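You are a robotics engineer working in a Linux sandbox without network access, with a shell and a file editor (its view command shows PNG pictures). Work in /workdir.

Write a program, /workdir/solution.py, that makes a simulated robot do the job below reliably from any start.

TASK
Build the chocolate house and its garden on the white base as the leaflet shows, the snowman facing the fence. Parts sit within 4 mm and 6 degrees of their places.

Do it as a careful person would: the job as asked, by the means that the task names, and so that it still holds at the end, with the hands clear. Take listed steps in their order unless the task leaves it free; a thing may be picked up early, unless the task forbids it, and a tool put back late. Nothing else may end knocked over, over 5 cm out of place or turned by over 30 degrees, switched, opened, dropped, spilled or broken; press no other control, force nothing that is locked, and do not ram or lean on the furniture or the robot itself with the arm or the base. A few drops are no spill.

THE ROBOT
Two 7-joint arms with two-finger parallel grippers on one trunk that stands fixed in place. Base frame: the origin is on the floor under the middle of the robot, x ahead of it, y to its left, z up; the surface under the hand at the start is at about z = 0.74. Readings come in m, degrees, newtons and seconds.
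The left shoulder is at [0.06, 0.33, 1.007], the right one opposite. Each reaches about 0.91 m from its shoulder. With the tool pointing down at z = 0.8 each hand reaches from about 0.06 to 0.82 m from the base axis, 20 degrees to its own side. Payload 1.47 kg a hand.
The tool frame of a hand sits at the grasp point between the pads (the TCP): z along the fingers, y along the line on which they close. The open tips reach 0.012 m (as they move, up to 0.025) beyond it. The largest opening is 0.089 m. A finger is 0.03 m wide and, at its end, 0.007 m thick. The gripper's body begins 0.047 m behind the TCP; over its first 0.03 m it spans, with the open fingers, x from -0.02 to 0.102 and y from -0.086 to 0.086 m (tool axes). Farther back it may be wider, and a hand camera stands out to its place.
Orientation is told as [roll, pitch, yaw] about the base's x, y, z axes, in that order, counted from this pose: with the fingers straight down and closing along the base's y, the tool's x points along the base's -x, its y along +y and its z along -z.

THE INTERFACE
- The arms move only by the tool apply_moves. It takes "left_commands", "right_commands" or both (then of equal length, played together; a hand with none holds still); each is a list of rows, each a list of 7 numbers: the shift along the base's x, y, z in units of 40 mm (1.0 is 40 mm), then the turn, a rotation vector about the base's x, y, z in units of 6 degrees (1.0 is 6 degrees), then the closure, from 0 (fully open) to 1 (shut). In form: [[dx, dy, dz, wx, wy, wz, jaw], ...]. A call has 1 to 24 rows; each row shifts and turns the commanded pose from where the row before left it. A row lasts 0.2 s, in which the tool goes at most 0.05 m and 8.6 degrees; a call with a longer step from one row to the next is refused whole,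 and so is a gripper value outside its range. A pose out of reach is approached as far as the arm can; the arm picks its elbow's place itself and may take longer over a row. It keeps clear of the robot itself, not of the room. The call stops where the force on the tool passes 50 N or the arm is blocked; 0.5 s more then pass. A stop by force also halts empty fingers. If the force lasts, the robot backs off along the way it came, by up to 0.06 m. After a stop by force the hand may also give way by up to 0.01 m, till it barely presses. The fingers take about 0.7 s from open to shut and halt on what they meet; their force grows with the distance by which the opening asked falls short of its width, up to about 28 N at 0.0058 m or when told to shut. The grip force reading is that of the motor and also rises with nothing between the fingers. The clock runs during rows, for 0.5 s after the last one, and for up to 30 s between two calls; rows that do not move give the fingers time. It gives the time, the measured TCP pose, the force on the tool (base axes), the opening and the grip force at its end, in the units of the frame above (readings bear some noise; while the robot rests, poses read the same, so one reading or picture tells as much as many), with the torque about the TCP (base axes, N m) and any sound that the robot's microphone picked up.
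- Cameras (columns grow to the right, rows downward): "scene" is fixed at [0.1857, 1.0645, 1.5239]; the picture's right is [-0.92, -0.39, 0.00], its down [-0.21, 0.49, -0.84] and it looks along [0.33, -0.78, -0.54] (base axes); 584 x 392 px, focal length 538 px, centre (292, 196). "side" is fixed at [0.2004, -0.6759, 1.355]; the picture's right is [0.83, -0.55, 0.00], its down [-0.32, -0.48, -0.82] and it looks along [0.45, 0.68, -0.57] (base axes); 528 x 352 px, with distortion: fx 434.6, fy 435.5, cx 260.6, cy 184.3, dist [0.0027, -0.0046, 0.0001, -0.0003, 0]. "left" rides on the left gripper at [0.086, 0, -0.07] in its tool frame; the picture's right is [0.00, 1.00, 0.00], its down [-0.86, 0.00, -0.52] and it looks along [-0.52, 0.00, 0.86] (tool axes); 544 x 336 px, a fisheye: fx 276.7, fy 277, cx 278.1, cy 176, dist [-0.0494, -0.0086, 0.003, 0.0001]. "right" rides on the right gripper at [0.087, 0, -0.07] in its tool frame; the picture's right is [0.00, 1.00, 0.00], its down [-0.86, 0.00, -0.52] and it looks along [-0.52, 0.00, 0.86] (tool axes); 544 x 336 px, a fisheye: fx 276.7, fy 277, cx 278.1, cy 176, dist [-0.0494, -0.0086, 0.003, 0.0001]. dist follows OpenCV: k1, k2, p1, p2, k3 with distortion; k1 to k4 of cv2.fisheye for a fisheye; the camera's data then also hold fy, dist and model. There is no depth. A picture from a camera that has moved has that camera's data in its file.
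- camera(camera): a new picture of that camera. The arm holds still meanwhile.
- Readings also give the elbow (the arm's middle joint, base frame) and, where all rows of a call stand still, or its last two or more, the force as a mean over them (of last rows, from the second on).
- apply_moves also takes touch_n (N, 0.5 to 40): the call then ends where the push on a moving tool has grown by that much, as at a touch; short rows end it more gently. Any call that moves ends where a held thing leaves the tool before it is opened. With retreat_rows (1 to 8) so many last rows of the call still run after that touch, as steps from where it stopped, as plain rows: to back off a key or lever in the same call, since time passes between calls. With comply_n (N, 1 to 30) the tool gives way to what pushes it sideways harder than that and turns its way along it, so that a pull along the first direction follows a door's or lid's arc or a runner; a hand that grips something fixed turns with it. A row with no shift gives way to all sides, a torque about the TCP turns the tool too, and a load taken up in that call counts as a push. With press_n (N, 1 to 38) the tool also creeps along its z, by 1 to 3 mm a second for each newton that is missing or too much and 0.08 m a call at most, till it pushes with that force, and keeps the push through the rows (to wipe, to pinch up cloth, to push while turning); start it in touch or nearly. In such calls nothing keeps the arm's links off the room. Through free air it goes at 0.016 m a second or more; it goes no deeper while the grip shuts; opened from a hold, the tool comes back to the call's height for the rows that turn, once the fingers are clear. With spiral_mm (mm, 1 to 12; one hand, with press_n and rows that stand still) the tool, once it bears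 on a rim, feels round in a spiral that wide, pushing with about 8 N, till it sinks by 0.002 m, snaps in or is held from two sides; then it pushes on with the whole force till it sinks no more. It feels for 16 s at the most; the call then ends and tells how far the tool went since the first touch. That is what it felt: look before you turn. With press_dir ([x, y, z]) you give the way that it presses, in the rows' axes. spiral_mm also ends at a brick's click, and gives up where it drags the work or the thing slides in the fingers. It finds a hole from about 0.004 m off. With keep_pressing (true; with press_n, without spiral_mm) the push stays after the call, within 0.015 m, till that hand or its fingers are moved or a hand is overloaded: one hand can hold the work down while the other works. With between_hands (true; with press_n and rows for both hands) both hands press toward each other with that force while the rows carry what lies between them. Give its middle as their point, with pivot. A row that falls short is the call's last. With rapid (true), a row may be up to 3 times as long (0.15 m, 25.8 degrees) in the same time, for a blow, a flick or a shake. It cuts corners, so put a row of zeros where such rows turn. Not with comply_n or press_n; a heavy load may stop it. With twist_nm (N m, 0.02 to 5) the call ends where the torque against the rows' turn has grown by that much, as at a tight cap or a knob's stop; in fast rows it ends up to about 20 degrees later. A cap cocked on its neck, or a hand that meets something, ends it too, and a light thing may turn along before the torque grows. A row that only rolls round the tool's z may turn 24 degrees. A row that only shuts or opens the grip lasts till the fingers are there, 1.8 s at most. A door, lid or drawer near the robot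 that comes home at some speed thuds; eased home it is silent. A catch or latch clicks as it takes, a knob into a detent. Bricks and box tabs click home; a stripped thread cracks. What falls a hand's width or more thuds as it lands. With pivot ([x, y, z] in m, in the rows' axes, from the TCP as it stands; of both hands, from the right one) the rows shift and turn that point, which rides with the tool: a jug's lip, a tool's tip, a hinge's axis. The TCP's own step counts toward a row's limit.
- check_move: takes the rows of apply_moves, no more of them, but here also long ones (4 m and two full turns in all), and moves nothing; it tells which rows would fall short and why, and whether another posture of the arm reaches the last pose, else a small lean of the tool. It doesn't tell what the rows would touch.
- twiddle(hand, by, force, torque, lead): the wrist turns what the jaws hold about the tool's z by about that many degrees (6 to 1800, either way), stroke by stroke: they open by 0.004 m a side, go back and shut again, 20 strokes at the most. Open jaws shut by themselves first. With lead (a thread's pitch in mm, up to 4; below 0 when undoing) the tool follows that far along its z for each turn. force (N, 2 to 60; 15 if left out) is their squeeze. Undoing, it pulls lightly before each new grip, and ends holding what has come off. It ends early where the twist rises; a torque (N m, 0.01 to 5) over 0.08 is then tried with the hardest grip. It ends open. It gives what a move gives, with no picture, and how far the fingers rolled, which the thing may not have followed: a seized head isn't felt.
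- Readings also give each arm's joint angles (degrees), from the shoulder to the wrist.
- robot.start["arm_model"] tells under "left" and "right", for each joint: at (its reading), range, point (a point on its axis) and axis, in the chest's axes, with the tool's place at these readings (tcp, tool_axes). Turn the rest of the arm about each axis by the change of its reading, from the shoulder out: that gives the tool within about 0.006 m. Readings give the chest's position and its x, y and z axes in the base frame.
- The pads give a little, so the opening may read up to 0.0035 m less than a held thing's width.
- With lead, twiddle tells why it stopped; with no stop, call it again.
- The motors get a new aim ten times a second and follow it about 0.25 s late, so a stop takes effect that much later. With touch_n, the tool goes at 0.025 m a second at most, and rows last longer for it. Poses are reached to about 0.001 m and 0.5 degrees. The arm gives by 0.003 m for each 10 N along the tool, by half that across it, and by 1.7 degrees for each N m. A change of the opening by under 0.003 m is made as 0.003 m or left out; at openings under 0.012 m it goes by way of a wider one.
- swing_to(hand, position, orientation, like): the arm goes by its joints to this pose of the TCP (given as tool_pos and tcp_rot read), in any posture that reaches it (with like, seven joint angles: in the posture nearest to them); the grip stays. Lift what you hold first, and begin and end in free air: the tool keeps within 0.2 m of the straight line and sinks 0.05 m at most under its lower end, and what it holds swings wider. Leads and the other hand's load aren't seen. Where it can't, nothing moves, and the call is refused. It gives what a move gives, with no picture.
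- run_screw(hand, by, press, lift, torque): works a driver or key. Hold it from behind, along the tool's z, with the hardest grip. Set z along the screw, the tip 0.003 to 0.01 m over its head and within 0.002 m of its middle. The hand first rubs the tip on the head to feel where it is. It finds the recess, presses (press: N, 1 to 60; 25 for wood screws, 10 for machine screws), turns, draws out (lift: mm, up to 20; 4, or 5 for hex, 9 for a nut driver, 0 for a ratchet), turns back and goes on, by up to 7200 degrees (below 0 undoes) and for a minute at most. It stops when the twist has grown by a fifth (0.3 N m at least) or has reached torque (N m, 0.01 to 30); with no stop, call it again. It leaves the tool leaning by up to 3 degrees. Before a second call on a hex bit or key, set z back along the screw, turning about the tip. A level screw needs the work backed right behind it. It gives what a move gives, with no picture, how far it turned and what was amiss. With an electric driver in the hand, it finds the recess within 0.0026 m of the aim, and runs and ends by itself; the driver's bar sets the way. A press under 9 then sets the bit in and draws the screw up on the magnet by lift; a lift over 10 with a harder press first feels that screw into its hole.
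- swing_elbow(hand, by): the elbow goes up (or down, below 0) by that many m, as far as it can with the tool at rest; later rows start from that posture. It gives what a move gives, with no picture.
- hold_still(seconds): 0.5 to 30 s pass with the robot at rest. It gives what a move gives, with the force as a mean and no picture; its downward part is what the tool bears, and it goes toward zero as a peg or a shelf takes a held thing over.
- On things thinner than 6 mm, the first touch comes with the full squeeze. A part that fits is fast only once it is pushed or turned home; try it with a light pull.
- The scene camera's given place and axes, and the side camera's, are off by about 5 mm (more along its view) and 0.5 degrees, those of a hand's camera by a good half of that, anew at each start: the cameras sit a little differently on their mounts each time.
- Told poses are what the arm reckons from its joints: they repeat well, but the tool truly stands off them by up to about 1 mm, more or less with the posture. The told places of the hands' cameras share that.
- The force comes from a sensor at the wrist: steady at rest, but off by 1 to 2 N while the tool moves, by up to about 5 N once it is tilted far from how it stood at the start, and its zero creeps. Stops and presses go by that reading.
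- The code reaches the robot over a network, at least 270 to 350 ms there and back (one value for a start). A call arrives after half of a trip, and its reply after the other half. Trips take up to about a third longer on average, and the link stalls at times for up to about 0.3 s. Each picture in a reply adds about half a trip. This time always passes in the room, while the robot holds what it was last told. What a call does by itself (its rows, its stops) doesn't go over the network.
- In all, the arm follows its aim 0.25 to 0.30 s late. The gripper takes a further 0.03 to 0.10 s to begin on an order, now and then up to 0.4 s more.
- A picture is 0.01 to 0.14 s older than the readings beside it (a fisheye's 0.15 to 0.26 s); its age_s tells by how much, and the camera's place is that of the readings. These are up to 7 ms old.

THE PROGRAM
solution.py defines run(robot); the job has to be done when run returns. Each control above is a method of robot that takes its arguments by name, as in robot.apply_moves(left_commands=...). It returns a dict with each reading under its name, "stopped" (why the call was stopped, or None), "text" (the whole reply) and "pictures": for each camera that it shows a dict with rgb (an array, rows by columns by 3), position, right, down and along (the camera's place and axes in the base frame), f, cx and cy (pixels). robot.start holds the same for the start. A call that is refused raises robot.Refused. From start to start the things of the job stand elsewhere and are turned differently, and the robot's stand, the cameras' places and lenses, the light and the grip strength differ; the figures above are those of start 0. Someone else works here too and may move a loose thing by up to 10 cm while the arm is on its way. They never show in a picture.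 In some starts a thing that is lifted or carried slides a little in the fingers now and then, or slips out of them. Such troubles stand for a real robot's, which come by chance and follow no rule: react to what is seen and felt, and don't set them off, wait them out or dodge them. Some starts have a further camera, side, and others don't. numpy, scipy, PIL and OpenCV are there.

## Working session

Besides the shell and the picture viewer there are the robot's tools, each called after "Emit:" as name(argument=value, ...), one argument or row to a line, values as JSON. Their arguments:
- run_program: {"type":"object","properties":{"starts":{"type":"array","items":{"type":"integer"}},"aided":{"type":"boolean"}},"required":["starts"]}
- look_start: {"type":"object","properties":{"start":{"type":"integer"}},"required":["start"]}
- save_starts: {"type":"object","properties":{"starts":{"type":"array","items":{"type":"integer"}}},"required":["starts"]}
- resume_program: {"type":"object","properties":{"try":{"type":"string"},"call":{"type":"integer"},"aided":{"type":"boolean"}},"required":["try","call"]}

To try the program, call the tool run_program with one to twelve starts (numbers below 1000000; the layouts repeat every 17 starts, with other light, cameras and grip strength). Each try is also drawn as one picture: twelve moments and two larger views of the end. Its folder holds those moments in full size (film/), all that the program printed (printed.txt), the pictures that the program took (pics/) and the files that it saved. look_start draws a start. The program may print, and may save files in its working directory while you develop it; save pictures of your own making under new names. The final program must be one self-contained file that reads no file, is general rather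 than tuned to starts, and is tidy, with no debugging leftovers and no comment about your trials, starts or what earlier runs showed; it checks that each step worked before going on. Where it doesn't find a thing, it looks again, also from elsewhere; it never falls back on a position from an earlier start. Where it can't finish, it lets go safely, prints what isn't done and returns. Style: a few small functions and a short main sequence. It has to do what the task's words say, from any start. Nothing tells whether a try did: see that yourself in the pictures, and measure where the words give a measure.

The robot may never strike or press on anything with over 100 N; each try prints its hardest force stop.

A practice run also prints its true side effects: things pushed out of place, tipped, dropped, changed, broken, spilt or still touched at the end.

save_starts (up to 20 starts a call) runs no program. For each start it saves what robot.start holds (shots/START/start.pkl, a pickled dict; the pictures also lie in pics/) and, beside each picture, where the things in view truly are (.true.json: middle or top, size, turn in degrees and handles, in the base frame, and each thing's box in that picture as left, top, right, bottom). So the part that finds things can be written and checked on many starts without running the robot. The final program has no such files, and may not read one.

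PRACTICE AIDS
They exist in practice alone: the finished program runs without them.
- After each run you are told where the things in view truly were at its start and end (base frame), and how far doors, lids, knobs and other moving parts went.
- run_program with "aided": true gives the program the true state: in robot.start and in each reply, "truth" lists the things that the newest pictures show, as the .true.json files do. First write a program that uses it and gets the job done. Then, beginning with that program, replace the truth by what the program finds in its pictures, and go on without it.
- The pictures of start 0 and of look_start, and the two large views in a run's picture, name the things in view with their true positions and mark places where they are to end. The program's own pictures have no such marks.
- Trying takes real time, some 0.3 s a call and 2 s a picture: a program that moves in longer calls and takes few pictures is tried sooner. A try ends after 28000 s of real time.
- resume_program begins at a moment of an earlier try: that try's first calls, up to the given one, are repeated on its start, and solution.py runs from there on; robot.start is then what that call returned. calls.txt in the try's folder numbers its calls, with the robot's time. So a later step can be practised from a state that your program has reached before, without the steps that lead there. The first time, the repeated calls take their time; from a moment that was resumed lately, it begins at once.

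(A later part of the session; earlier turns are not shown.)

```bash
cd /workdir; cat src/d_arm.py src/e_parts.py
```

```text
# ---------------------------------------------------------------- the arms

FULL_OPENING = 88.9
CLEAR_HEIGHT, TRAVEL_HEIGHT = 900.0, 1000.0


class Chain:
    """An arm's kinematics, for postures with the elbow up."""

    def __init__(self, start, side):
        model, chest = start["arm_model"][side], np.array(start["chest axes"])
        origin = 1000 * np.array(start["chest position"])
        self.at, self.limits = np.array(model["at"]), np.array(model["range"])
        self.points = 1000 * np.array(model["point"]) @ chest + origin
        self.axes = unit(np.array(model["axis"]) @ chest)
        self.tool = shift(*1000 * np.array(model["tcp"]) @ chest + origin)
        self.tool[:3, :3] = Rotation.from_matrix((np.array(model["tool_axes"]) @ chest).T).as_matrix()
        self.shoulder = self.points[0]

    def forward(self, joints):
        """The tool's pose and each joint's point and axis, for a stack of postures."""
        pose, points, axes = np.tile(np.eye(4), (len(joints), 1, 1)), [], []
        for point, axis, angles in zip(self.points, self.axes, (joints - self.at).T):
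            points.append(pose[:, :3] @ np.r_[point, 1])
            axes.append(pose[:, :3, :3] @ axis)
            link = np.tile(np.eye(4), (len(joints), 1, 1))
            link[:, :3, :3] = Rotation.from_rotvec(angles[:, None] * axis, degrees=True).as_matrix()
            link[:, :3, 3] = point - link[:, :3, :3] @ point
            pose = pose @ link
        return pose @ self.tool, np.stack(points, 1), np.stack(axes, 1)

    def solve(self, goals):
        """Joint angles for a stack of tool poses, and the strain of each: 0 at ease, 1 or more out of reach."""
        goals = np.array(goals)
        wrist = goals[:, :3, 3] - 200 * goals[:, :3, 2] - self.shoulder
        joints = np.tile([0.0, 10, 0, 95, 0, 70, 0], (len(goals), 1))
        joints[:, 0] = np.degrees(np.arctan2(wrist[:, 1], wrist[:, 0])) * np.sign(self.axes[0, 2])
        for step in range(30):
            pose, points, axes = self.forward(joints)
            spin = Rotation.from_matrix(goals[:, :3, :3] @ pose[:, :3, :3].transpose(0, 2, 1)).as_rotvec()
            error = np.c_[goals[:, :3, 3] - pose[:, :3, 3], 250 * spin]
            slopes = np.concatenate([np.cross(axes, pose[:, None, :3, 3] - points), 250 * axes], axis=2)
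            slopes[:, slice(0, 6) if step < 3 else 2] = 0
            change = np.linalg.solve(slopes @ slopes.transpose(0, 2, 1) + 300 * np.eye(7), slopes @ error[..., None])
            joints += np.degrees(change[..., 0]).clip(-(60 if step < 3 else 20), 60 if step < 3 else 20)
        joints = (joints + 180) % 360 - 180
        room = np.minimum(joints - self.limits[:, 0], self.limits[:, 1] - joints).min(1)
        stretch = norm(points[:, 5] - self.shoulder, axis=1)
        trunk = np.clip(points[:, 5], *np.sort([self.shoulder * (1, 0, 1), self.shoulder * (1, -1, 1)], axis=0))
        strain = np.max([(stretch - 570) / 78, (330 - stretch) / 70, (25 - room) / 20, (40 - abs(joints[:, 5])) / 25,
                         (280 - norm(points[:, 5] - trunk, axis=1)) / 70, norm(error, axis=1) - 1], axis=0)
        return joints, strain.clip(0)


class Arm:
    """One arm with its gripper and camera."""

    def __init__(self, robot, side):
        self.robot, self.side, self.chain = robot, side, Chain(robot.start, side)
        self.sign = 1 if side == "left" else -1
        self.bias, self.part, self.hold = np.zeros(6), None, None
        self.read(robot.start)
        self.opening = min(self.width, FULL_OPENING)
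        told = inv(self.pose) @ told_camera(robot.start["pictures"][side])
        pitch = np.degrees(np.arcsin(told[0, 2]))
        self.told_mount = self.mount = shift(told[0, 3], 0, told[2, 3]) @ turn("y", pitch) @ turn("z", 90)

    def read(self, reply):
        self.reading = shift(*1000 * np.array(reply[self.side + "_tool_pos"]))
        self.reading[:3, :3] = Rotation.from_euler("xyz", reply[self.side + "_tcp_rot"], degrees=True).as_matrix()
        self.pose = stepped(self.reading @ DOWN, self.bias)
        self.width = 1000 * reply[self.side + "_gripper_width"]
        if self.part and "left the tool" in (reply["stopped"] or ""):
            raise Lost(self.release())
        return reply["stopped"]

    def release(self):
        """Let go of the part, and return it."""
        part, self.part = self.part, None
        part.put_on(None)
        self.draw_back(self.hold.release)
        return part

    def draw_back(self, opening):
        self.grip(opening)
        self.line(self.pose @ shift(0, 0, -45), stride=10)

    def play(self, steps, **options):
        """Play shifts and turns; return why the robot stopped early, if it did."""
        jaw = float(np.clip(1 - self.opening / FULL_OPENING, 0, 1))
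        rows = [[*map(float, np.array(step) / (40, 40, 40, 6, 6, 6)), jaw] for step in steps]
        for first in range(0, len(rows), 24):
            reply = self.robot.apply_moves(**{self.side + "_commands": rows[first:first + 24]}, **options)
            if self.read(reply):
                return reply["stopped"]
        return None

    def line(self, *goals, stride=40.0, **options):
        """Go straight from pose to pose, by stride mm a row at most, and settle."""
        steps = []
        for start, goal in zip((self.pose, *goals), goals):
            step = gap(start, goal)
            count = int(max(norm(step[:3]) / stride, norm(step[3:]) / 7)) + 1
            steps += [step / count] * count + [np.zeros(6)]
        return self.play(steps + [np.zeros(6)], **options)

    def nudge(self, goal):
        """Make a small correction as part of a larger move, since the arm ignores steps that are too fine."""
        askew = norm(gap(self.pose, goal)[5]) > 0.18 or norm(gap(self.pose, goal)[3:]) > 0.7
        self.line(stepped(goal, [0, 0, 4, 0, 0, 1.5 * askew]), goal, touch_n=7)

    def grip(self, opening):
        self.opening = opening
        self.play([np.zeros(6)])

    def grips(self, width):
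        """Whether the fingers bear on something that wide, once they have come to rest."""
        for _ in range(4):
            before = self.width
            self.read(self.robot.hold_still(seconds=0.5))
            if abs(self.width - before) < 0.3:
                break
        return abs(self.width - width) < 3

    def reaches(self, poses):
        return self.chain.solve(poses)[1] < 1

    def aloft(self, pose):
        """The nearest pose at travelling height that is easy to reach."""
        inward = unit((self.chain.shoulder - pose[:3, 3]) * (1, 1, 0))
        poses = [shift(*back * inward) @ raised(pose, TRAVEL_HEIGHT) for back in range(0, 161, 20)]
        return poses[(self.chain.solve(poses)[1] + 0.05 * np.arange(len(poses))).argmin()]

    def swing(self, goal):
        """Go by the joints, with the elbow up; False if the robot finds no way."""
        turned_by = Rotation.from_matrix((goal @ DOWN)[:3, :3]).as_euler("xyz", degrees=True)
        try:
            self.read(self.robot.swing_to(hand=self.side, position=(goal[:3, 3] / 1000).tolist(),
                                          orientation=turned_by.tolist(), like=self.chain.solve([goal])[0][0].tolist()))
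        except self.robot.Refused:
            return False
        return True

    def cross(self, goal, splits=3):
        """Swing to a pose at travelling height, in shorter legs where one would dip or is refused."""
        way = self.chain.forward(np.linspace(*self.chain.solve([self.pose, goal])[0], 9))[0]
        if (way[:, 2, 3].min() > TRAVEL_HEIGHT - 35 or not splits) and self.swing(goal):
            return
        if not splits:
            raise Trouble(f"the {self.side} arm finds no way")
        self.cross(self.aloft(way[4]), splits - 1)
        self.cross(goal, splits - 1)

    def travel(self, goal):
        """Go straight up, across at travelling height and straight down to a pose in free air."""
        if self.pose[2, 3] < TRAVEL_HEIGHT - 10:
            self.line(raised(self.pose, CLEAR_HEIGHT), self.aloft(self.pose))
        self.cross(self.aloft(goal))
        stopped = None
        for pose, options in ((raised(goal, CLEAR_HEIGHT), {}), (goal, {"stride": 10, "touch_n": 10})):
            if norm(gap(self.pose, pose)) > 3 and not stopped:
                stopped = self.line(pose, **options)
        if norm(gap(self.pose, goal)) > 6:
            raise Trouble(f"the {self.side} arm fell short: {stopped}")

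    def park(self):
        pose = tool_pose((280, 500 * self.sign, 1060), 0)
        if norm(gap(self.pose, pose)) > 10:
            self.travel(pose)

    def look(self):
        """Take a picture. Its camera's place tells the tool's pose more finely than the readings do."""
        picture = self.robot.camera(camera=self.side)["pictures"][self.side]
        self.pose = told_camera(picture) @ inv(self.told_mount)
        self.bias = gap(self.reading @ DOWN, self.pose)
        return View(picture, self.pose @ self.mount, Thing("hand", hand_shape(round(self.width)), self.pose))


def raised(pose, height):
    return shift(0, 0, max(0, height - pose[2, 3])) @ pose


def tool_pose(place, yaw, lean=0.0):
    """The tool at a place with its camera toward yaw, leaning toward the camera's side."""
    return shift(*place) @ turn("z", yaw) @ turn("y", lean) @ turn("x", 180)


def feel_height(arm, base):
    """The height of the base's top, by a light touch."""
    outward = unit((base.pose[:3, 3] - arm.chain.shoulder) * (1, 1, 0))
    tool = tool_pose(base.pose[:3, 3] - 40 * outward + (0, 0, fingertip(arm.opening)), bearing(outward) - 45 * arm.sign)
    arm.travel(shift(0, 0, 15) @ tool)
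    for _ in range(6):
        before = arm.pose[2, 3]
        touched = arm.line(shift(0, 0, -15) @ tool, stride=0.7, touch_n=4)
        if touched and before - arm.pose[2, 3] < 1:
            return before - fingertip(arm.width)
    raise Trouble("the base can't be felt")


def calibrate(arm, base):
    """Find how the camera truly sits on the hand, from looks at the base from all round. Returns those looks."""
    outward = (base.pose[:3, 3] - arm.chain.shoulder) * (1, 1, 0)
    above = base.pose[:3, 3] + (0, 0, 130) - unit(outward) * max(0, norm(outward) - 620)
    poses = [tool_pose(above, bearing(outward) + yaw) for yaw in (-135, -45, 45, 135)]
    poses += [tool_pose(above + (0, 0, 10) - 70 * unit(outward), bearing(outward) + yaw, lean)
              for yaw, lean in ((150, 12), (0, -35))]
    looks = []
    for pose in itertools.compress(poses, arm.reaches(poses)):
        arm.travel(pose)
        view, seen = arm.look(), base.at(base.pose)
        fit(seen, [view], [], (14, 14, 8, 0, 0, 3))
        share = fit(seen, [view], [], (2, 2, 2, 1, 1, 1))
        if share < 0.3:
            raise Lost(base)
        if share > 0.6:
            points = view.outline(seen, [])[0][::3]
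            looks.append((view, carry(inv(seen.pose), points), view.pixels(points)))
    if len(looks) < 4:
        raise Lost(base)

    def misses(guess):
        for view, _, _ in looks:
            view.camera = view.hand.pose @ arm.mount @ twist(guess[:6])
        pose = base.pose @ shift(*guess[6:8]) @ turn("z", guess[8])
        return np.concatenate([(view.pixels(carry(pose, points)) - pixels).ravel() for view, points, pixels in looks]
                              + [guess[:6] * (0.3, 0.3, 0.3, 3, 3, 3)])

    best = least_squares(misses, np.zeros(9), loss="soft_l1", f_scale=0.7).x
    if np.percentile(abs(misses(best)), 90) > 1.5:
        raise Lost(base)
    arm.mount = arm.mount @ twist(best[:6])
    base.pose = base.pose @ shift(*best[6:8]) @ turn("z", best[8])
    return [view for view, _, _ in looks]


# ---------------------------------------------------------------- the parts, their seats and how they are held

HALF_FINGER = 15.5


class Hold:
    """A way to hold a part: the fingertips' place on it, the hand's yaw and lean, and the width between the pads."""

    def __init__(self, place, yaw, lean, width, frame=np.eye(4), effort=0.0):
        self.pose = frame @ tool_pose(place, yaw, lean) @ shift(0, 0, -fingertip(width))
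        self.width, self.effort = width, effort + 0.6 * abs(sine(lean))
        self.opening, self.release = (min(width + room, FULL_OPENING) for room in (14, 7))


class Kind:
    """A kind of part.

    fallen: further holds, for a part that is not upright. tilts: how such a part may be laid on the table.
    turns: the turns about its own z axis that leave it the same. face: finds which way it faces.
    soft: it must not be squeezed. depth: how deep it goes into its seat.
    slant: how far it comes in sideways for each mm down. slide: how far it is slid home along its x axis.
    slots: where on the boards it may wait to be taken anew."""

    def __init__(self, name, shape, seats, holds, fallen=(), tilts=(turn("x", 90),), turns=(0, 180),
                 face=lambda *_: True, soft=False, depth=SOCKET, slant=0.0, slide=0.0, slots=()):
        self.name, self.shape, self.seats, self.holds, self.face = name, shape, seats, holds, face
        self.fallen = [hold for hold in fallen
                       if Thing("hand", hand_shape(hold.width + 4), hold.pose).distance(Thing(name, shape)) > 0]
        self.turns, self.slots, self.tilts = [turn("z", angle) for angle in turns], slots, tilts
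        self.soft, self.depth, self.slant, self.slide = soft, depth, np.r_[0, slant, 1], slide


class Part(Thing):
    def __init__(self, kind, pose, carrier=None):
        super().__init__(kind.name, kind.shape, pose, carrier)
        self.kind, self.seat, self.origin = kind, None, None
        self.setbacks, self.misses = collections.Counter(), 0

    @property
    def holds(self):
        return self.kind.holds + ([] if self.upright else self.kind.fallen)

    def match(self, views, things, spans, slid=0.0):
        """How well a copy of it, slid down so far, can be fitted to some views, and at which pose.

        A roof that lies face down is a plain dark oblong, like much else, so its fit counts for less."""
        shape = ICING if self.shape is ROOF and self.upright else self.shape
        copy = Thing(self.name, shape, self.pose @ shift(0, 0, -slid))
        share = fit(copy, views, [thing for thing in things if thing is not self], spans)
        return share - 0.2 * (shape is ROOF and self.pose[2, 2] < 0), copy.pose


def around(height, width, reach=15, leans=(0, 12, -12, 24, -24), **options):
    """Holds with the fingertips reaching so far beyond a point on the part's axis."""
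    return [Hold((-reach * sine(lean), 0, height - reach * sine(90 + lean)), 0, lean, width, **options)
            for lean in leans]


def down_to(height, width, leans, yaws=(0,), reach=0):
    """Holds with the fingertips' lowest corners at that height."""
    return [Hold(carry(turn("z", yaw), np.array([-reach * sine(lean), 0, height + HALF_FINGER * abs(sine(lean))])),
                 yaw, lean, width) for yaw in yaws for lean in leans]


def pinches(*pairs, reach=2.5, leans=(0, 20, -20, 34, -34, 44, -44, 52, -52), plane=np.eye(4)):
    """Holds on a part that lies on its side, between two points (x, z, x, z) of its outline in a plane.

    A leaning hand takes it with the fingertips' corners, which reach so far beyond those points."""
    holds = []
    for first, second in np.reshape(pairs, (-1, 2, 2)):
        x, z = (first + second) / 2
        frame = plane @ shift(x, 0, z) @ turn("y", -bearing(second - first)) @ turn("x", -90)
        for yaw, lean in itertools.product((90, 270), leans):
            along = np.sign(lean) * (6 * sine(90 + 2 * lean) - HALF_FINGER * sine(90 + lean))
            place = carry(turn("z", yaw), np.array([along, 0, HALF_FINGER * abs(sine(lean)) - reach]))
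            holds.append(Hold(place, yaw, lean, norm(second - first), frame, 1.5))
    return holds


def either_side(*pairs):
    return [np.multiply(pair, (side, 1, side, 1)) for side in (1, -1) for pair in pairs]


def sockets(*places, yaw=0):
    return [shift(x, y, -SOCKET) @ turn("z", yaw) for x, y in places]


ANY_TURN, FAR_LEANS = range(0, 360, 15), (-34, -60)
RIDGE = shift(0, 22, 100 - SOCKET)
GABLE_SEATS, STICK_SEATS = sockets((0, 68.5), (0, -24.5)), sockets((-26, -74), (26, -74))
FENCE_SEATS = sockets((-80, -74), (80, -74))
LONG_SLOTS = [(RACK, slot) for slot in sockets((0, 84), (0, 42))]
SHORT_SLOTS = LONG_SLOTS + [(BASE, slot) for slot in FENCE_SEATS]

# A roof that lies face down is taken by a long edge, by the ends of the rib under it, or across its width.
BY_EDGE = [hold for side in (-90, 90) for yaw in (-90, 90) for hold in
           around(34, 9, 9, (0, 30, -30), frame=MID_SLAB @ turn("y", side) @ turn("z", yaw), effort=5)]
BY_RIB = [Hold((0, 0, -3.6), yaw, 0, 79.5, turn("x", 180), 1.5) for yaw in (0, 180)]

GABLES = Kind("gable", GABLE, GABLE_SEATS, around(80, 7),
              pinches(*either_side((61.6, 63.5, 65.6, 60.5), (50, 0, 61.2, 62.9))),
              slots=LONG_SLOTS + [(BASE, slot) for slot in GABLE_SEATS])
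WALLS = Kind("side wall", WALL, sockets((-46.5, 22), (46.5, 22), yaw=90), around(54, 7, leans=(0, 10, -10)),
             pinches(*[(-40.5, z, 40.5, z) for z in (38, 20)], *[(x, 0, x, 61) for x in (0, -20, 20)]),
             face=face_wall, slots=LONG_SLOTS)
DOORS = Kind("door", DOOR, sockets((0, -34.5)),
             [Hold((0, 4.3 - 15 * sine(90 + lean), 25 - 15 * sine(lean)), -90, lean, 28) for lean in (10, 15, 20)],
             pinches((-14, 36, 14, 36), (-14, 15, 14, 15), (0, 0, 0, 56), (-14, 0, 4, 55.4), (14, 0, -4, 55.4)),
             slant=-0.2, slots=SHORT_SLOTS)
ROOFS = Kind("roof", ROOF, [RIDGE @ turn("z", yaw) @ turn("y", SLOPE) @ shift(36.3, 0, -3.7) for yaw in (0, 180)],
             down_to(12.7, 24, (0, 12, -12, 24, -24, 36, -36), (0, 180), 16),
             BY_EDGE + BY_RIB + pinches((-34, 0, 34, 0), reach=4.5, plane=MID_SLAB @ turn("x", -90)),
             tilts=(turn("y", -40), turn("y", 40), turn("x", -70), turn("x", 70), turn("y", 162)),
             turns=(0,), face=face_roof, slide=5.5)
WAFERS = Kind("wafer", WAFER, [RIDGE @ shift(0, 0, 3.2) @ turn("z", 90)],
              down_to(2.5, 12.05, (0, 7, -7, 14, -14, 28, -28)), tilts=(), face=face_wafer, soft=True)
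TREES = Kind("tree", TREE, sockets((-101, 45), (101, 45)), around(64, 7),
             pinches((-19, 42, 19, 42), (-25, 18, 25, 18), (-13.5, 63, 13.5, 63), (-9, 8, 9, 8),
                     *either_side((25, 18, -19, 42), (25, 18, -13.5, 63), (9, 0, -13.5, 63))), slots=SHORT_SLOTS)
BODIES = Kind("snowman's body", BODY, [shift(97, -25, -9.5)],
              around(23, 33, 9, (0, 12, -12, 20, -20)) + around(23, 33, 9, FAR_LEANS, effort=1),
              [hold for roll in (0, 35, -35) for hold in
               around(0, 33, 7, range(-168, 169, 24), frame=shift(0, 0, 23) @ turn("x", roll), effort=1.5)],
              tilts=(turn("x", 60),), turns=ANY_TURN, face=face_body, soft=True, depth=9.5)
HEADS = Kind("snowman's head", HEAD, [shift(97, -25, 21.3) @ turn("z", 180)],
             down_to(31, 15, (0, 12, -12, 22, -22), ANY_TURN) + down_to(31, 15, FAR_LEANS, ANY_TURN, 16),
             pinches((-12, 31, 12, 31), (-12, 22, 12, 22), reach=10.5)
             + pinches((-12, 8, 12, 8), (0, 0.5, 0, 40.5), (-3.3, -11, 3.3, -11), reach=4, leans=(0,)),
             turns=(0,), face=face_head, soft=True, depth=8)
STICKS = Kind("candy stick", STICK, STICK_SEATS, around(50, 10),
              pinches((-5, 38, 5, 38), (-5, 15, 5, 15), (-5, 52, 5, 52), (0, 0, 0, 60), reach=4),
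              turns=ANY_TURN, face=face_stick, slots=[(BASE, slot) for slot in STICK_SEATS])
FENCES = Kind("fence", FENCE, FENCE_SEATS,
              around(24, 7, 8, (0, 10, -10)) + around(35, 7, 8, (0, 10, -10, 20, -20), effort=1),
              pinches((-35, 31, 35, 31), (-35, 15, 35, 15), *[(x, 0, x, 40) for x in (0, -28, 28)]), slots=SHORT_SLOTS)

STEPS = [GABLES, WALLS, DOORS, ROOFS, WAFERS, TREES, BODIES, HEADS, STICKS, FENCES]
SNOWMAN = BODIES, HEADS
ON_RACK = [(DOORS, 0, -84), (WALLS, 0, -42), (WALLS, 0, 0), (GABLES, 0, 42), (GABLES, 0, 84)]
ON_TRAY = [(TREES, -47, 77), (TREES, 47, 77), (FENCES, -47, 33), (FENCES, 47, 33),
           (STICKS, -72, -19), (STICKS, -26, -19)]
```

```bash
cd /workdir; cat src/f_scene.py src/g_plan.py
```

```text
# ---------------------------------------------------------------- the table and what is on it

Guess = collections.namedtuple("Guess", "merit share purity state place views")
LOOKING_OPENING = 21.0
LOOKOUTS = (480, 280, 180, -12), (610, 130, 180, -10), (590, 330, 0, -35), (700, 280, -75, -22), (510, 60, -25, -25)
LOOK_VARIANTS = (0, -30, 30, -80, 80), (0, -20, 15, -35), (0, 40, 80, 130, 190), (0, 50)  # yaw, lean, back, up
CLEAR, PRESENT = 0.55, 0.42


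class Scene:
    """Both arms, and what is known of the things on the table."""

    def __init__(self, robot):
        self.arms = [Arm(robot, side) for side in ("left", "right")]
        self.table = 740.0
        self.base = Thing("base", BASE, shift(0, 0, self.table + BOARD))
        self.things = [self.base]

    def explore(self):
        """Find the base, calibrate the cameras on it and then find all the rest."""
        self.find(self.base, [arm.look() for arm in self.arms], clear=0.3)
        views = []
        for arm in self.free_arms(self.base.middle):
            views += self.tune(arm, feel=not views) + self.survey(arm)
        self.things.append(find_leaflet(views, self.obstacles(), self.table))
        rack, tray = (Thing(*board, shift(0, 0, self.table + BOARD)) for board in (("rack", RACK), ("tray", TRAY)))
        for board, load in ((rack, ON_RACK), (tray, ON_TRAY)):
            self.things += [board] + [Part(kind, shift(x, y, -SOCKET), board) for kind, x, y in load]
            self.find(board, views)
        self.things.append(Part(WAFERS, shift(0, -77.3, 0), tray))
        for kind in (ROOFS, ROOFS, BODIES, HEADS):
            self.things.append(Part(kind, shift(0, 0, self.table)))
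            self.find(self.things[-1], views)

    def tune(self, arm, feel):
        """Calibrate an arm's camera on the base, if asked after feeling its height. Returns the looks that it took."""
        arm.opening = LOOKING_OPENING
        for _ in range(4):
            with contextlib.suppress(Trouble):
                self.use(arm)
                if feel:
                    self.table = feel_height(arm, self.base) - BOARD
                    self.base.pose[2, 3] = self.table + BOARD
                return calibrate(arm, self.base)
            self.find(self.base, self.survey(arm), clear=0.3)
        raise Trouble(f"the {arm.side} camera can't be calibrated")

    def parts(self, kind):
        return [thing for thing in self.things if thing.shape is kind.shape]

    @property
    def boards(self):
        return [thing for thing in self.things if thing.shape in BOARDS]

    def slots(self, kind):
        return [(board, slot) for shape, slot in kind.slots for board in self.boards if board.shape is shape]

    def group(self, thing):
        """A thing together with the parts that stand on it, if it is the rack or the tray."""
        return [thing] + [part for part in self.things if part.carrier is thing is not self.base]

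    def obstacles(self, *but):
        """The table and the things on it, but for some."""
        return [Thing("table", TABLE, shift(0, 0, self.table))] + [thing for thing in self.things if thing not in but]

    def free_arms(self, place):
        return sorted([arm for arm in self.arms if not arm.part], key=lambda arm: norm(arm.chain.shoulder - place))

    def use(self, arm):
        for other in self.arms:
            if other is not arm:
                other.park()

    def survey(self, arm, further=0.0):
        """Pictures of an arm's half of the table."""
        self.use(arm)
        views = []
        for x, y, yaw, lean in LOOKOUTS:
            pose = tool_pose((x + further, y * arm.sign, TRAVEL_HEIGHT), (yaw + further / 2) * arm.sign, lean)
            arm.travel(arm.aloft(pose))
            views.append(arm.look())
        return views

    def look_at(self, arm, place, yaws):
        """A close view of a place, with the camera on about one of these sides."""
        above = np.r_[place[:2], self.table + 155]
        inward = unit((arm.chain.shoulder - above) * (1, 1, 0))
        options = np.array(list(itertools.product(yaws, *LOOK_VARIANTS)))
        poses = np.array([tool_pose(above + back * inward + (0, 0, up), yaw + off, lean)
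                          for yaw, off, lean, back, up in options])
        sight = inv(poses @ arm.mount) @ np.r_[place[:2], min(place[2], above[2] - 80), 1]
        across, down = np.degrees(np.arctan2(sight[:, :2].T, sight[:, 2]))
        costs = abs(options) @ (0, 1 / 40, 1 / 40, 1 / 80, 1 / 50) + (across / 35) ** 4 + ((down + 10) / 15) ** 4
        strain = arm.chain.solve(poses)[1]
        ranked = np.argsort(costs + 3 * strain ** 4)
        reachable = poses[ranked[strain[ranked] < 1][:60]]
        free = (pose for pose in reachable if crowding([pose], arm.opening, self.obstacles()) < 0.1)
        self.use(arm)
        arm.travel(next(free, arm.aloft(poses[ranked[0]])))
        return arm.look()

    def look_round(self, place):
        """Close views of a place from three sides."""
        arm = self.free_arms(place)[0]
        arm.opening = LOOKING_OPENING
        return [self.look_at(arm, place, [bearing(place - arm.chain.shoulder) + yaw]) for yaw in (-60, 60, 180)]

    def find(self, thing, views, fallen=False, clear=CLEAR):
        """Find a thing anywhere on the table. Till it is clear, look closer at the best guess, or from elsewhere."""
        visited, last = [thing.middle] * fallen, thing.state
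        for attempt in range(9):
            guesses = sorted(self.guesses(thing, views, fallen), key=lambda guess: -guess.merit)
            afar = [guess for guess in guesses if all(norm((guess.place - place)[:2]) > 45 for place in visited)]
            best = guesses[0] if guesses else None
            sure = best and best.share > clear - 0.015 * attempt and best.purity > min(0.4, 1 - best.share)
            if sure and not (fallen and afar and best is afar[0]):
                return self.adopt(thing, best)
            thing.state = last
            if afar and (attempt % 3 < 2 or afar[0].share > clear):
                visited.append(afar[0].place)
                views = views[-16:] + self.look_round(afar[0].place)
            else:
                further = (0, 40, -50)[attempt // 3]
                views = [view for arm in self.free_arms(thing.middle) for view in self.survey(arm, further)]
        raise Trouble(f"the {thing.name} is nowhere to be seen")

    def leads(self, thing, search, fallen):
        """States from which to fit a thing: where it was, where it may have dropped in, and where its colours show."""
        states, flip = [thing.state], thing.shape.spin(turn("x" if fallen else "z", 180))
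        tilts = [np.eye(4), *(thing.kind.tilts if fallen else ())]
        levels = (0, 0, BOARD - SOCKET, BOARD, BOARD) if fallen else (0,)
        seeds = search.seeds(tilts, levels, 6000)
        poses = [*search.climb(seeds, np.array([1, 1, 0, 0, 0, 1]))]
        if fallen:
            sockets = self.slots(thing.kind) + [(self.base, seat) for seat in thing.kind.seats]
            states += [thing.origin or thing.state] + [(board, slot, True) for board, slot in sockets]
            askew = posed(0, Rotation.random(200, 0).as_rotvec(True))
            poses += [*search.climb(np.r_[seeds, search.seeds(askew, levels, 12000)], 1)]
        flips = [np.eye(4), flip][:1 + (fallen or thing in self.boards)]
        return states + [(None, pose @ flip, not fallen) for pose in poses for flip in flips]

    def guesses(self, thing, views, fallen):
        """Where a thing may be, by its colours and outline. It must rest on something, and not lie within it."""
        traced, load = self.group(thing), [other for other in self.things if thing in (other, other.carrier)]
        known = self.obstacles(*load)
        search = Search(thing, load, views, known, self.table)
        for thing.state in self.leads(thing, search, fallen):
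            if search.scores(thing.pose[None])[1] < 0.2 or thing.middle[0] > WORKSPACE[..., 0].max():
                continue
            best = sorted(views, key=lambda view: -len(view.outline(traced[-1], self.things)[0])
                          / norm(view.camera[:3, 3] - thing.middle) ** 2)[:3]
            share = fit(thing, best, self.things, thing.spans(6 if fallen else 12), traced)
            if fallen and share > 0.2:
                faced = thing.kind.face(thing, best, self.things) or thing.kind is HEADS
                share, thing.pose = thing.match(best, self.things, thing.spans(2)) if faced else (0.0, thing.pose)
                self.settle(thing)
            (score,), (purity,) = search.scores(thing.pose[None])
            score = max(score, share - 0.7)
            if (share > 0.2 and score > 0 and min(map(thing.distance, known)) < 6
                    and not (isinstance(thing, Part) and any(map(thing.sinks_into, known)))):
                merit = score * share ** 2 * (1 + 0.15 * thing.level)
                yield Guess(merit, share, purity, thing.state, thing.middle, best)

    def adopt(self, thing, guess):
        thing.state = guess.state
        if isinstance(thing, Part):
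            thing.kind.face(thing, guess.views, self.things)

    def settle(self, thing):
        """Level the model of a fallen thing where it is nearly level, and then let it down onto what bears it."""
        if thing.upright:
            return
        if thing.shape.axis:
            _, first, second = np.roll(thing.pose[2, :3], -"xyz".index(thing.shape.axis))
            thing.pose = thing.pose @ thing.shape.spin(turn(thing.shape.axis, bearing((second, -first))))
        up = thing.pose[2, :3]
        level = unit(up * (abs(up) > sine(3.5)))
        thing.pose = thing.pose @ thing.shape.spin(twist(np.r_[0, 0, 0, np.degrees(np.cross(level, up))]))
        thing.upright = level[2] > 0.9999
        rises = self.table + np.array([0, BOARD - SOCKET, BOARD]) - carry(thing.pose, thing.shape.corners)[:, 2].min()
        if thing.level and abs(rises).min() < 2.5:
            thing.pose = shift(0, 0, min(rises, key=abs)) @ thing.pose

    def find_again(self, thing):
        """Find a thing that has been moved, or has fallen. If it stood on a board, that may have been moved."""
        views, root = self.look_round(thing.middle), thing.carrier or thing
        if root in self.boards:
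            with contextlib.suppress(Trouble):
                seen = root.at(root.pose)
                if fit(seen, views, [other for other in self.things if other is not root], root.spans(12)) > 0.7:
                    root.pose = seen.pose
                else:
                    self.find(root, views)
                    views = self.look_round(thing.middle)
                return self.measure(thing, views, 2)
            thing.put_on(None)
        self.find(thing, views, fallen=isinstance(thing, Part))

    def measure(self, thing, views, doubt):
        """Fit a thing, and the board under it, to close views."""
        root = thing.carrier or thing
        before = root.state, thing.state
        fit(root, views, self.things, root.spans(doubt), self.group(root))
        share = fit(root, views, self.things, root.spans(1).clip((1, 1, 1, 0, 0, 0)), self.group(root))
        if thing is not root:
            share = fit(thing, views, self.things, thing.spans(1) * (1, 1, 1, 2, 2, 2))
        if share < PRESENT:
            root.state, thing.state = before
            raise Lost(thing)
        self.settle(thing)


# ---------------------------------------------------------------- choosing a hand and a hold

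Move = collections.namedtuple("Move", "cost part arm hold start_turn carrier seat final")
NO_MOVE = Move(np.inf, *[None] * 7)


def crowding(tools, opening, obstacles):
    """A cost for the hand coming near things at these poses; infinite if it would run into one."""
    hands = [Thing("hand", hand_shape(opening), tool) for tool in tools]
    cost = 0.0
    for thing in obstacles:
        if norm((thing.pose - tools[0])[:2, 3]) < thing.shape.reach + 220:
            room = min(hand.distance(thing) for hand in hands)
            if room < -0.5:
                return np.inf
            cost += max(0.0, 1 - room / 10) ** 2 + 3 * max(0.0, 0.8 - room)
    return cost


def efforts(arm, tools, possible):
    """How hard it is for an arm to work at each of an array of tool poses, and to rise from there."""
    costs = np.full(possible.shape, np.inf)
    if possible.any():
        strain = np.maximum(*[arm.chain.solve(shift(0, 0, rise) @ tools[possible])[1] for rise in (0, 60)])
        costs[possible] = np.where(strain < 0.95, 2 * strain ** 2 + 1.5 * (1 + tools[possible][:, 2, 2]), np.inf)
    return costs


class Stand:
    """A pose at which a part is taken or set down, and the cost of working there by each arm, hold and turn."""

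    def __init__(self, scene, part, carrier, local, toll=0.0, final=False):
        self.carrier, self.local, self.toll, self.final, self.checked = carrier, local, toll, final, set()
        self.obstacles = scene.obstacles(part)
        self.holds, pose = part.holds, carrier.pose @ local if carrier else local
        self.upright, self.face_up = bool(carrier) or pose[2, 2] > 0.99, pose[2, 2] > 0.3
        self.tools = np.array([pose @ np.array(part.kind.turns) @ hold.pose for hold in self.holds])
        lowest = np.array([(tools[:, 2] @ np.c_[corners, np.ones(len(corners))].T).min(1) for tools, corners in
                           zip(self.tools, [hand_shape(hold.opening).corners for hold in self.holds])])
        possible = (self.tools[..., 2, 2] < -0.35) & (lowest > scene.table - 0.5)
        self.costs = np.array([efforts(arm, self.tools, possible) for arm in scene.arms])
        if final:
            self.costs += 0.15 * (1 + self.tools[..., :3, 0] @ unit(scene.base.middle - pose[:3, 3]))

    def confirm(self, arm, hold):
        """Count the crowding at the best turn for an arm and a hold; tell whether that had been done already."""
        spin = self.costs[arm, hold].argmin()
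        if (hold, spin) in self.checked:
            return True
        tool, opening = self.tools[hold, spin], self.holds[hold].release if self.final else self.holds[hold].opening
        way = [tool, tool @ shift(0, 0, -35), shift(0, 0, 60) @ tool]
        self.costs[:, hold, spin] += crowding(way, opening, self.obstacles)
        self.checked.add((hold, spin))
        return False


def first_stand(scene, part):
    """Where a part is now. If it is held, that arm and hold are the only choice."""
    stand = Stand(scene, part, None, part.pose)
    stand.upright = part.upright
    for number, arm in enumerate(scene.arms):
        if arm.part is part:
            stand.costs[:] = np.inf
            stand.costs[number, part.holds.index(arm.hold), 0] = 0.01
            stand.checked.add((part.holds.index(arm.hold), 0))
    return stand


def last_leg(part, stand):
    """Bounds on the cost of going from a stand straight to the seat.

    The snowman's balls roll in the fingers, so they go to their seats only after they have stood on their pegs.
    A roof that lies face down doesn't show its eave. Let go face up on one edge, it falls flat and is easy to take."""
    if (part.kind in SNOWMAN and not stand.upright) or (part.kind is ROOFS and not stand.face_up):
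        return np.inf, np.inf
    return 0, 1 if part.kind is ROOFS and stand.toll and not stand.upright else np.inf


def route(scene, part, stands):
    """The first move on the cheapest way from the first stand to the last. Crowding counts only where it matters."""
    holds = part.holds
    extras = np.array([[[stand.toll + hold.effort + part.setbacks[arm, hold, bool(stand.carrier)] for hold in holds]
                        for arm in scene.arms] for stand in stands])
    while True:
        costs = np.array([stand.costs.min(2) for stand in stands])
        legs = (costs[:, None] + (costs + extras)[None]).reshape(len(stands), len(stands), -1)
        if stands[-1].final:
            legs[:, -1] = [leg.clip(*last_leg(part, stand)) for leg, stand in zip(legs[:, -1], stands)]
        totals, onward = dijkstra(legs.min(2).T, indices=len(stands) - 1, return_predecessors=True)
        if totals[0] > 40:
            return NO_MOVE
        path = [0]
        while onward[path[-1]] >= 0:
            path.append(onward[path[-1]])
        grips = [(a, b, divmod(legs[a, b].argmin(), len(holds))) for a, b in zip(path, path[1:])]
        if all(stands[end].confirm(*grip) for a, b, grip in grips for end in (a, b)):
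            (arm, hold), goal = grips[0][2], stands[path[1]]
            taken, left = (part.kind.turns[stand.costs[arm, hold].argmin()] for stand in (stands[0], goal))
            return Move(totals[0], part, scene.arms[arm], holds[hold], taken,
                        goal.carrier, goal.local @ left, goal.final)


def clear_spots(scene, part):
    """The roomiest patches of the table within easy reach."""
    spots = np.array([(x, y, scene.table) for x in range(340, 661, 40) for y in range(-300, 301, 40)])
    others = np.concatenate([carry(thing.pose, thing.shape.points[::3]) for thing in scene.things if thing is not part])
    room = np.array([min(120, norm(others[:, :2] - spot[:2], axis=1).min()) for spot in spots])
    covered = np.array([any(board.distance(part.at(shift(*spot))) < 15 for board in scene.boards) for spot in spots])
    room -= 0.1 * norm(spots[:, :2] - (470, 0), axis=1) + 1000 * covered
    return [shift(*spots[index]) for index in spread_out(spots / 4, room, 3, 1)]


def laid(part, tilt):
    """The pose of a part that lies over the origin, tilted so."""
    return shift(*-carry(tilt, part.shape.middle)[:2], -carry(tilt, part.shape.corners)[:, 2].min()) @ tilt


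def rests(scene, part, seat=None):
    """Stands at which a part may wait to be taken anew: free slots, and the table."""
    kind, spots = part.kind, clear_spots(scene, part)
    places = [(board, slot, 2) for board, slot in scene.slots(kind) if slot is not seat]
    places += [(None, spot @ turn("z", yaw), 4 if kind.slots else 2)
               for spot in spots for yaw in range(0, 360 // len(kind.turns), 45)]
    if not part.upright:
        places += [(None, spot @ turn("z", yaw) @ laid(part, tilt), 5)
                   for spot in spots for yaw in range(0, 360, 45) for tilt in kind.tilts]
    return [Stand(scene, part, carrier, local, toll) for carrier, local, toll in places
            if all(part.at(carrier.pose @ local if carrier else local).distance(other) > 1
                   for other in scene.things if other not in (part, carrier))]


def vacant(scene, kind):
    return [seat for seat in kind.seats if not any(part.seat is seat for part in scene.parts(kind))]


def ends(scene, part, seat):
    return [first_stand(scene, part), Stand(scene, part, scene.base, seat, final=True)]


def plan(scene, part, seat):
    """The next move for a part: straight to its seat, or to a rest on the way there."""
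    start, goal = ends(scene, part, seat)
    move = route(scene, part, [start, goal])
    return move if move.cost < 4 else route(scene, part, [start, *rests(scene, part, seat), goal])


def way_out(scene, part):
    """The level shift that gives a fallen part the most room, without running it into anything."""
    others = [thing for thing in scene.things if thing is not part]

    def rooms(step):
        return np.array([part.at(shift(*step) @ shift(0, 0, 2) @ part.pose).distance(other) for other in others])

    def cost(step):
        blocked = any((rooms(share * step) < np.minimum(rooms(0 * step), 1) - 1).any() for share in (0.25, 0.5, 1))
        return 100 * blocked + ((1 - rooms(step) / 30) ** 2).sum() + norm((part.middle + step)[:2] - (480, 0)) / 1000

    return min((np.array([x, y, 0]) for length in (25, 50) for x, y in circle(0, 0, length, 12)), key=cost)


def finger_on(scene, part, step):
    """The arm and the tool pose that best put the shut fingertips on top of a part, to drag it by a step."""
    obstacles = scene.obstacles(part)
    options = []
    for x, y in [(0, 0)] + circle(0, 0, 18, 6):
        above = part.middle + (x, y, 100)
        drop = part.entry(above, np.array([[0.0, 0.0, -1.0]]))[0]
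        for arm, yaw, lean in itertools.product(scene.arms, range(0, 360, 45), (0, 25, -25) if drop < np.inf else ()):
            tool = Hold(above - (0, 0, drop - HALF_FINGER * abs(sine(lean))), yaw, lean, 0).pose
            options.append((np.hypot(x, y) / 18 + abs(lean) / 25, arm, tool))
    ranked = sorted(options, key=lambda option: option[0] + 2 * option[1].chain.solve([option[2]])[1][0] ** 2)
    for _, arm, tool in ranked:
        way = [tool, shift(*step) @ tool, shift(0, 0, 40) @ tool]
        if arm.reaches(way).all() and crowding(way, 0, obstacles) < 2:
            return arm, tool
    raise Trouble(f"no hand can get at the {part.name}")


def choose(scene, kind):
    """The vacant seat that is hardest to fill, and the spare part that suits it best."""
    spare = [part for part in scene.parts(kind) if part.seat is None]
    options = [min(((route(scene, part, ends(scene, part, seat)).cost, part, seat) for part in spare),
                   key=lambda option: option[0]) for seat in vacant(scene, kind)]
    return max(options, key=lambda option: option[0])[1:]
```

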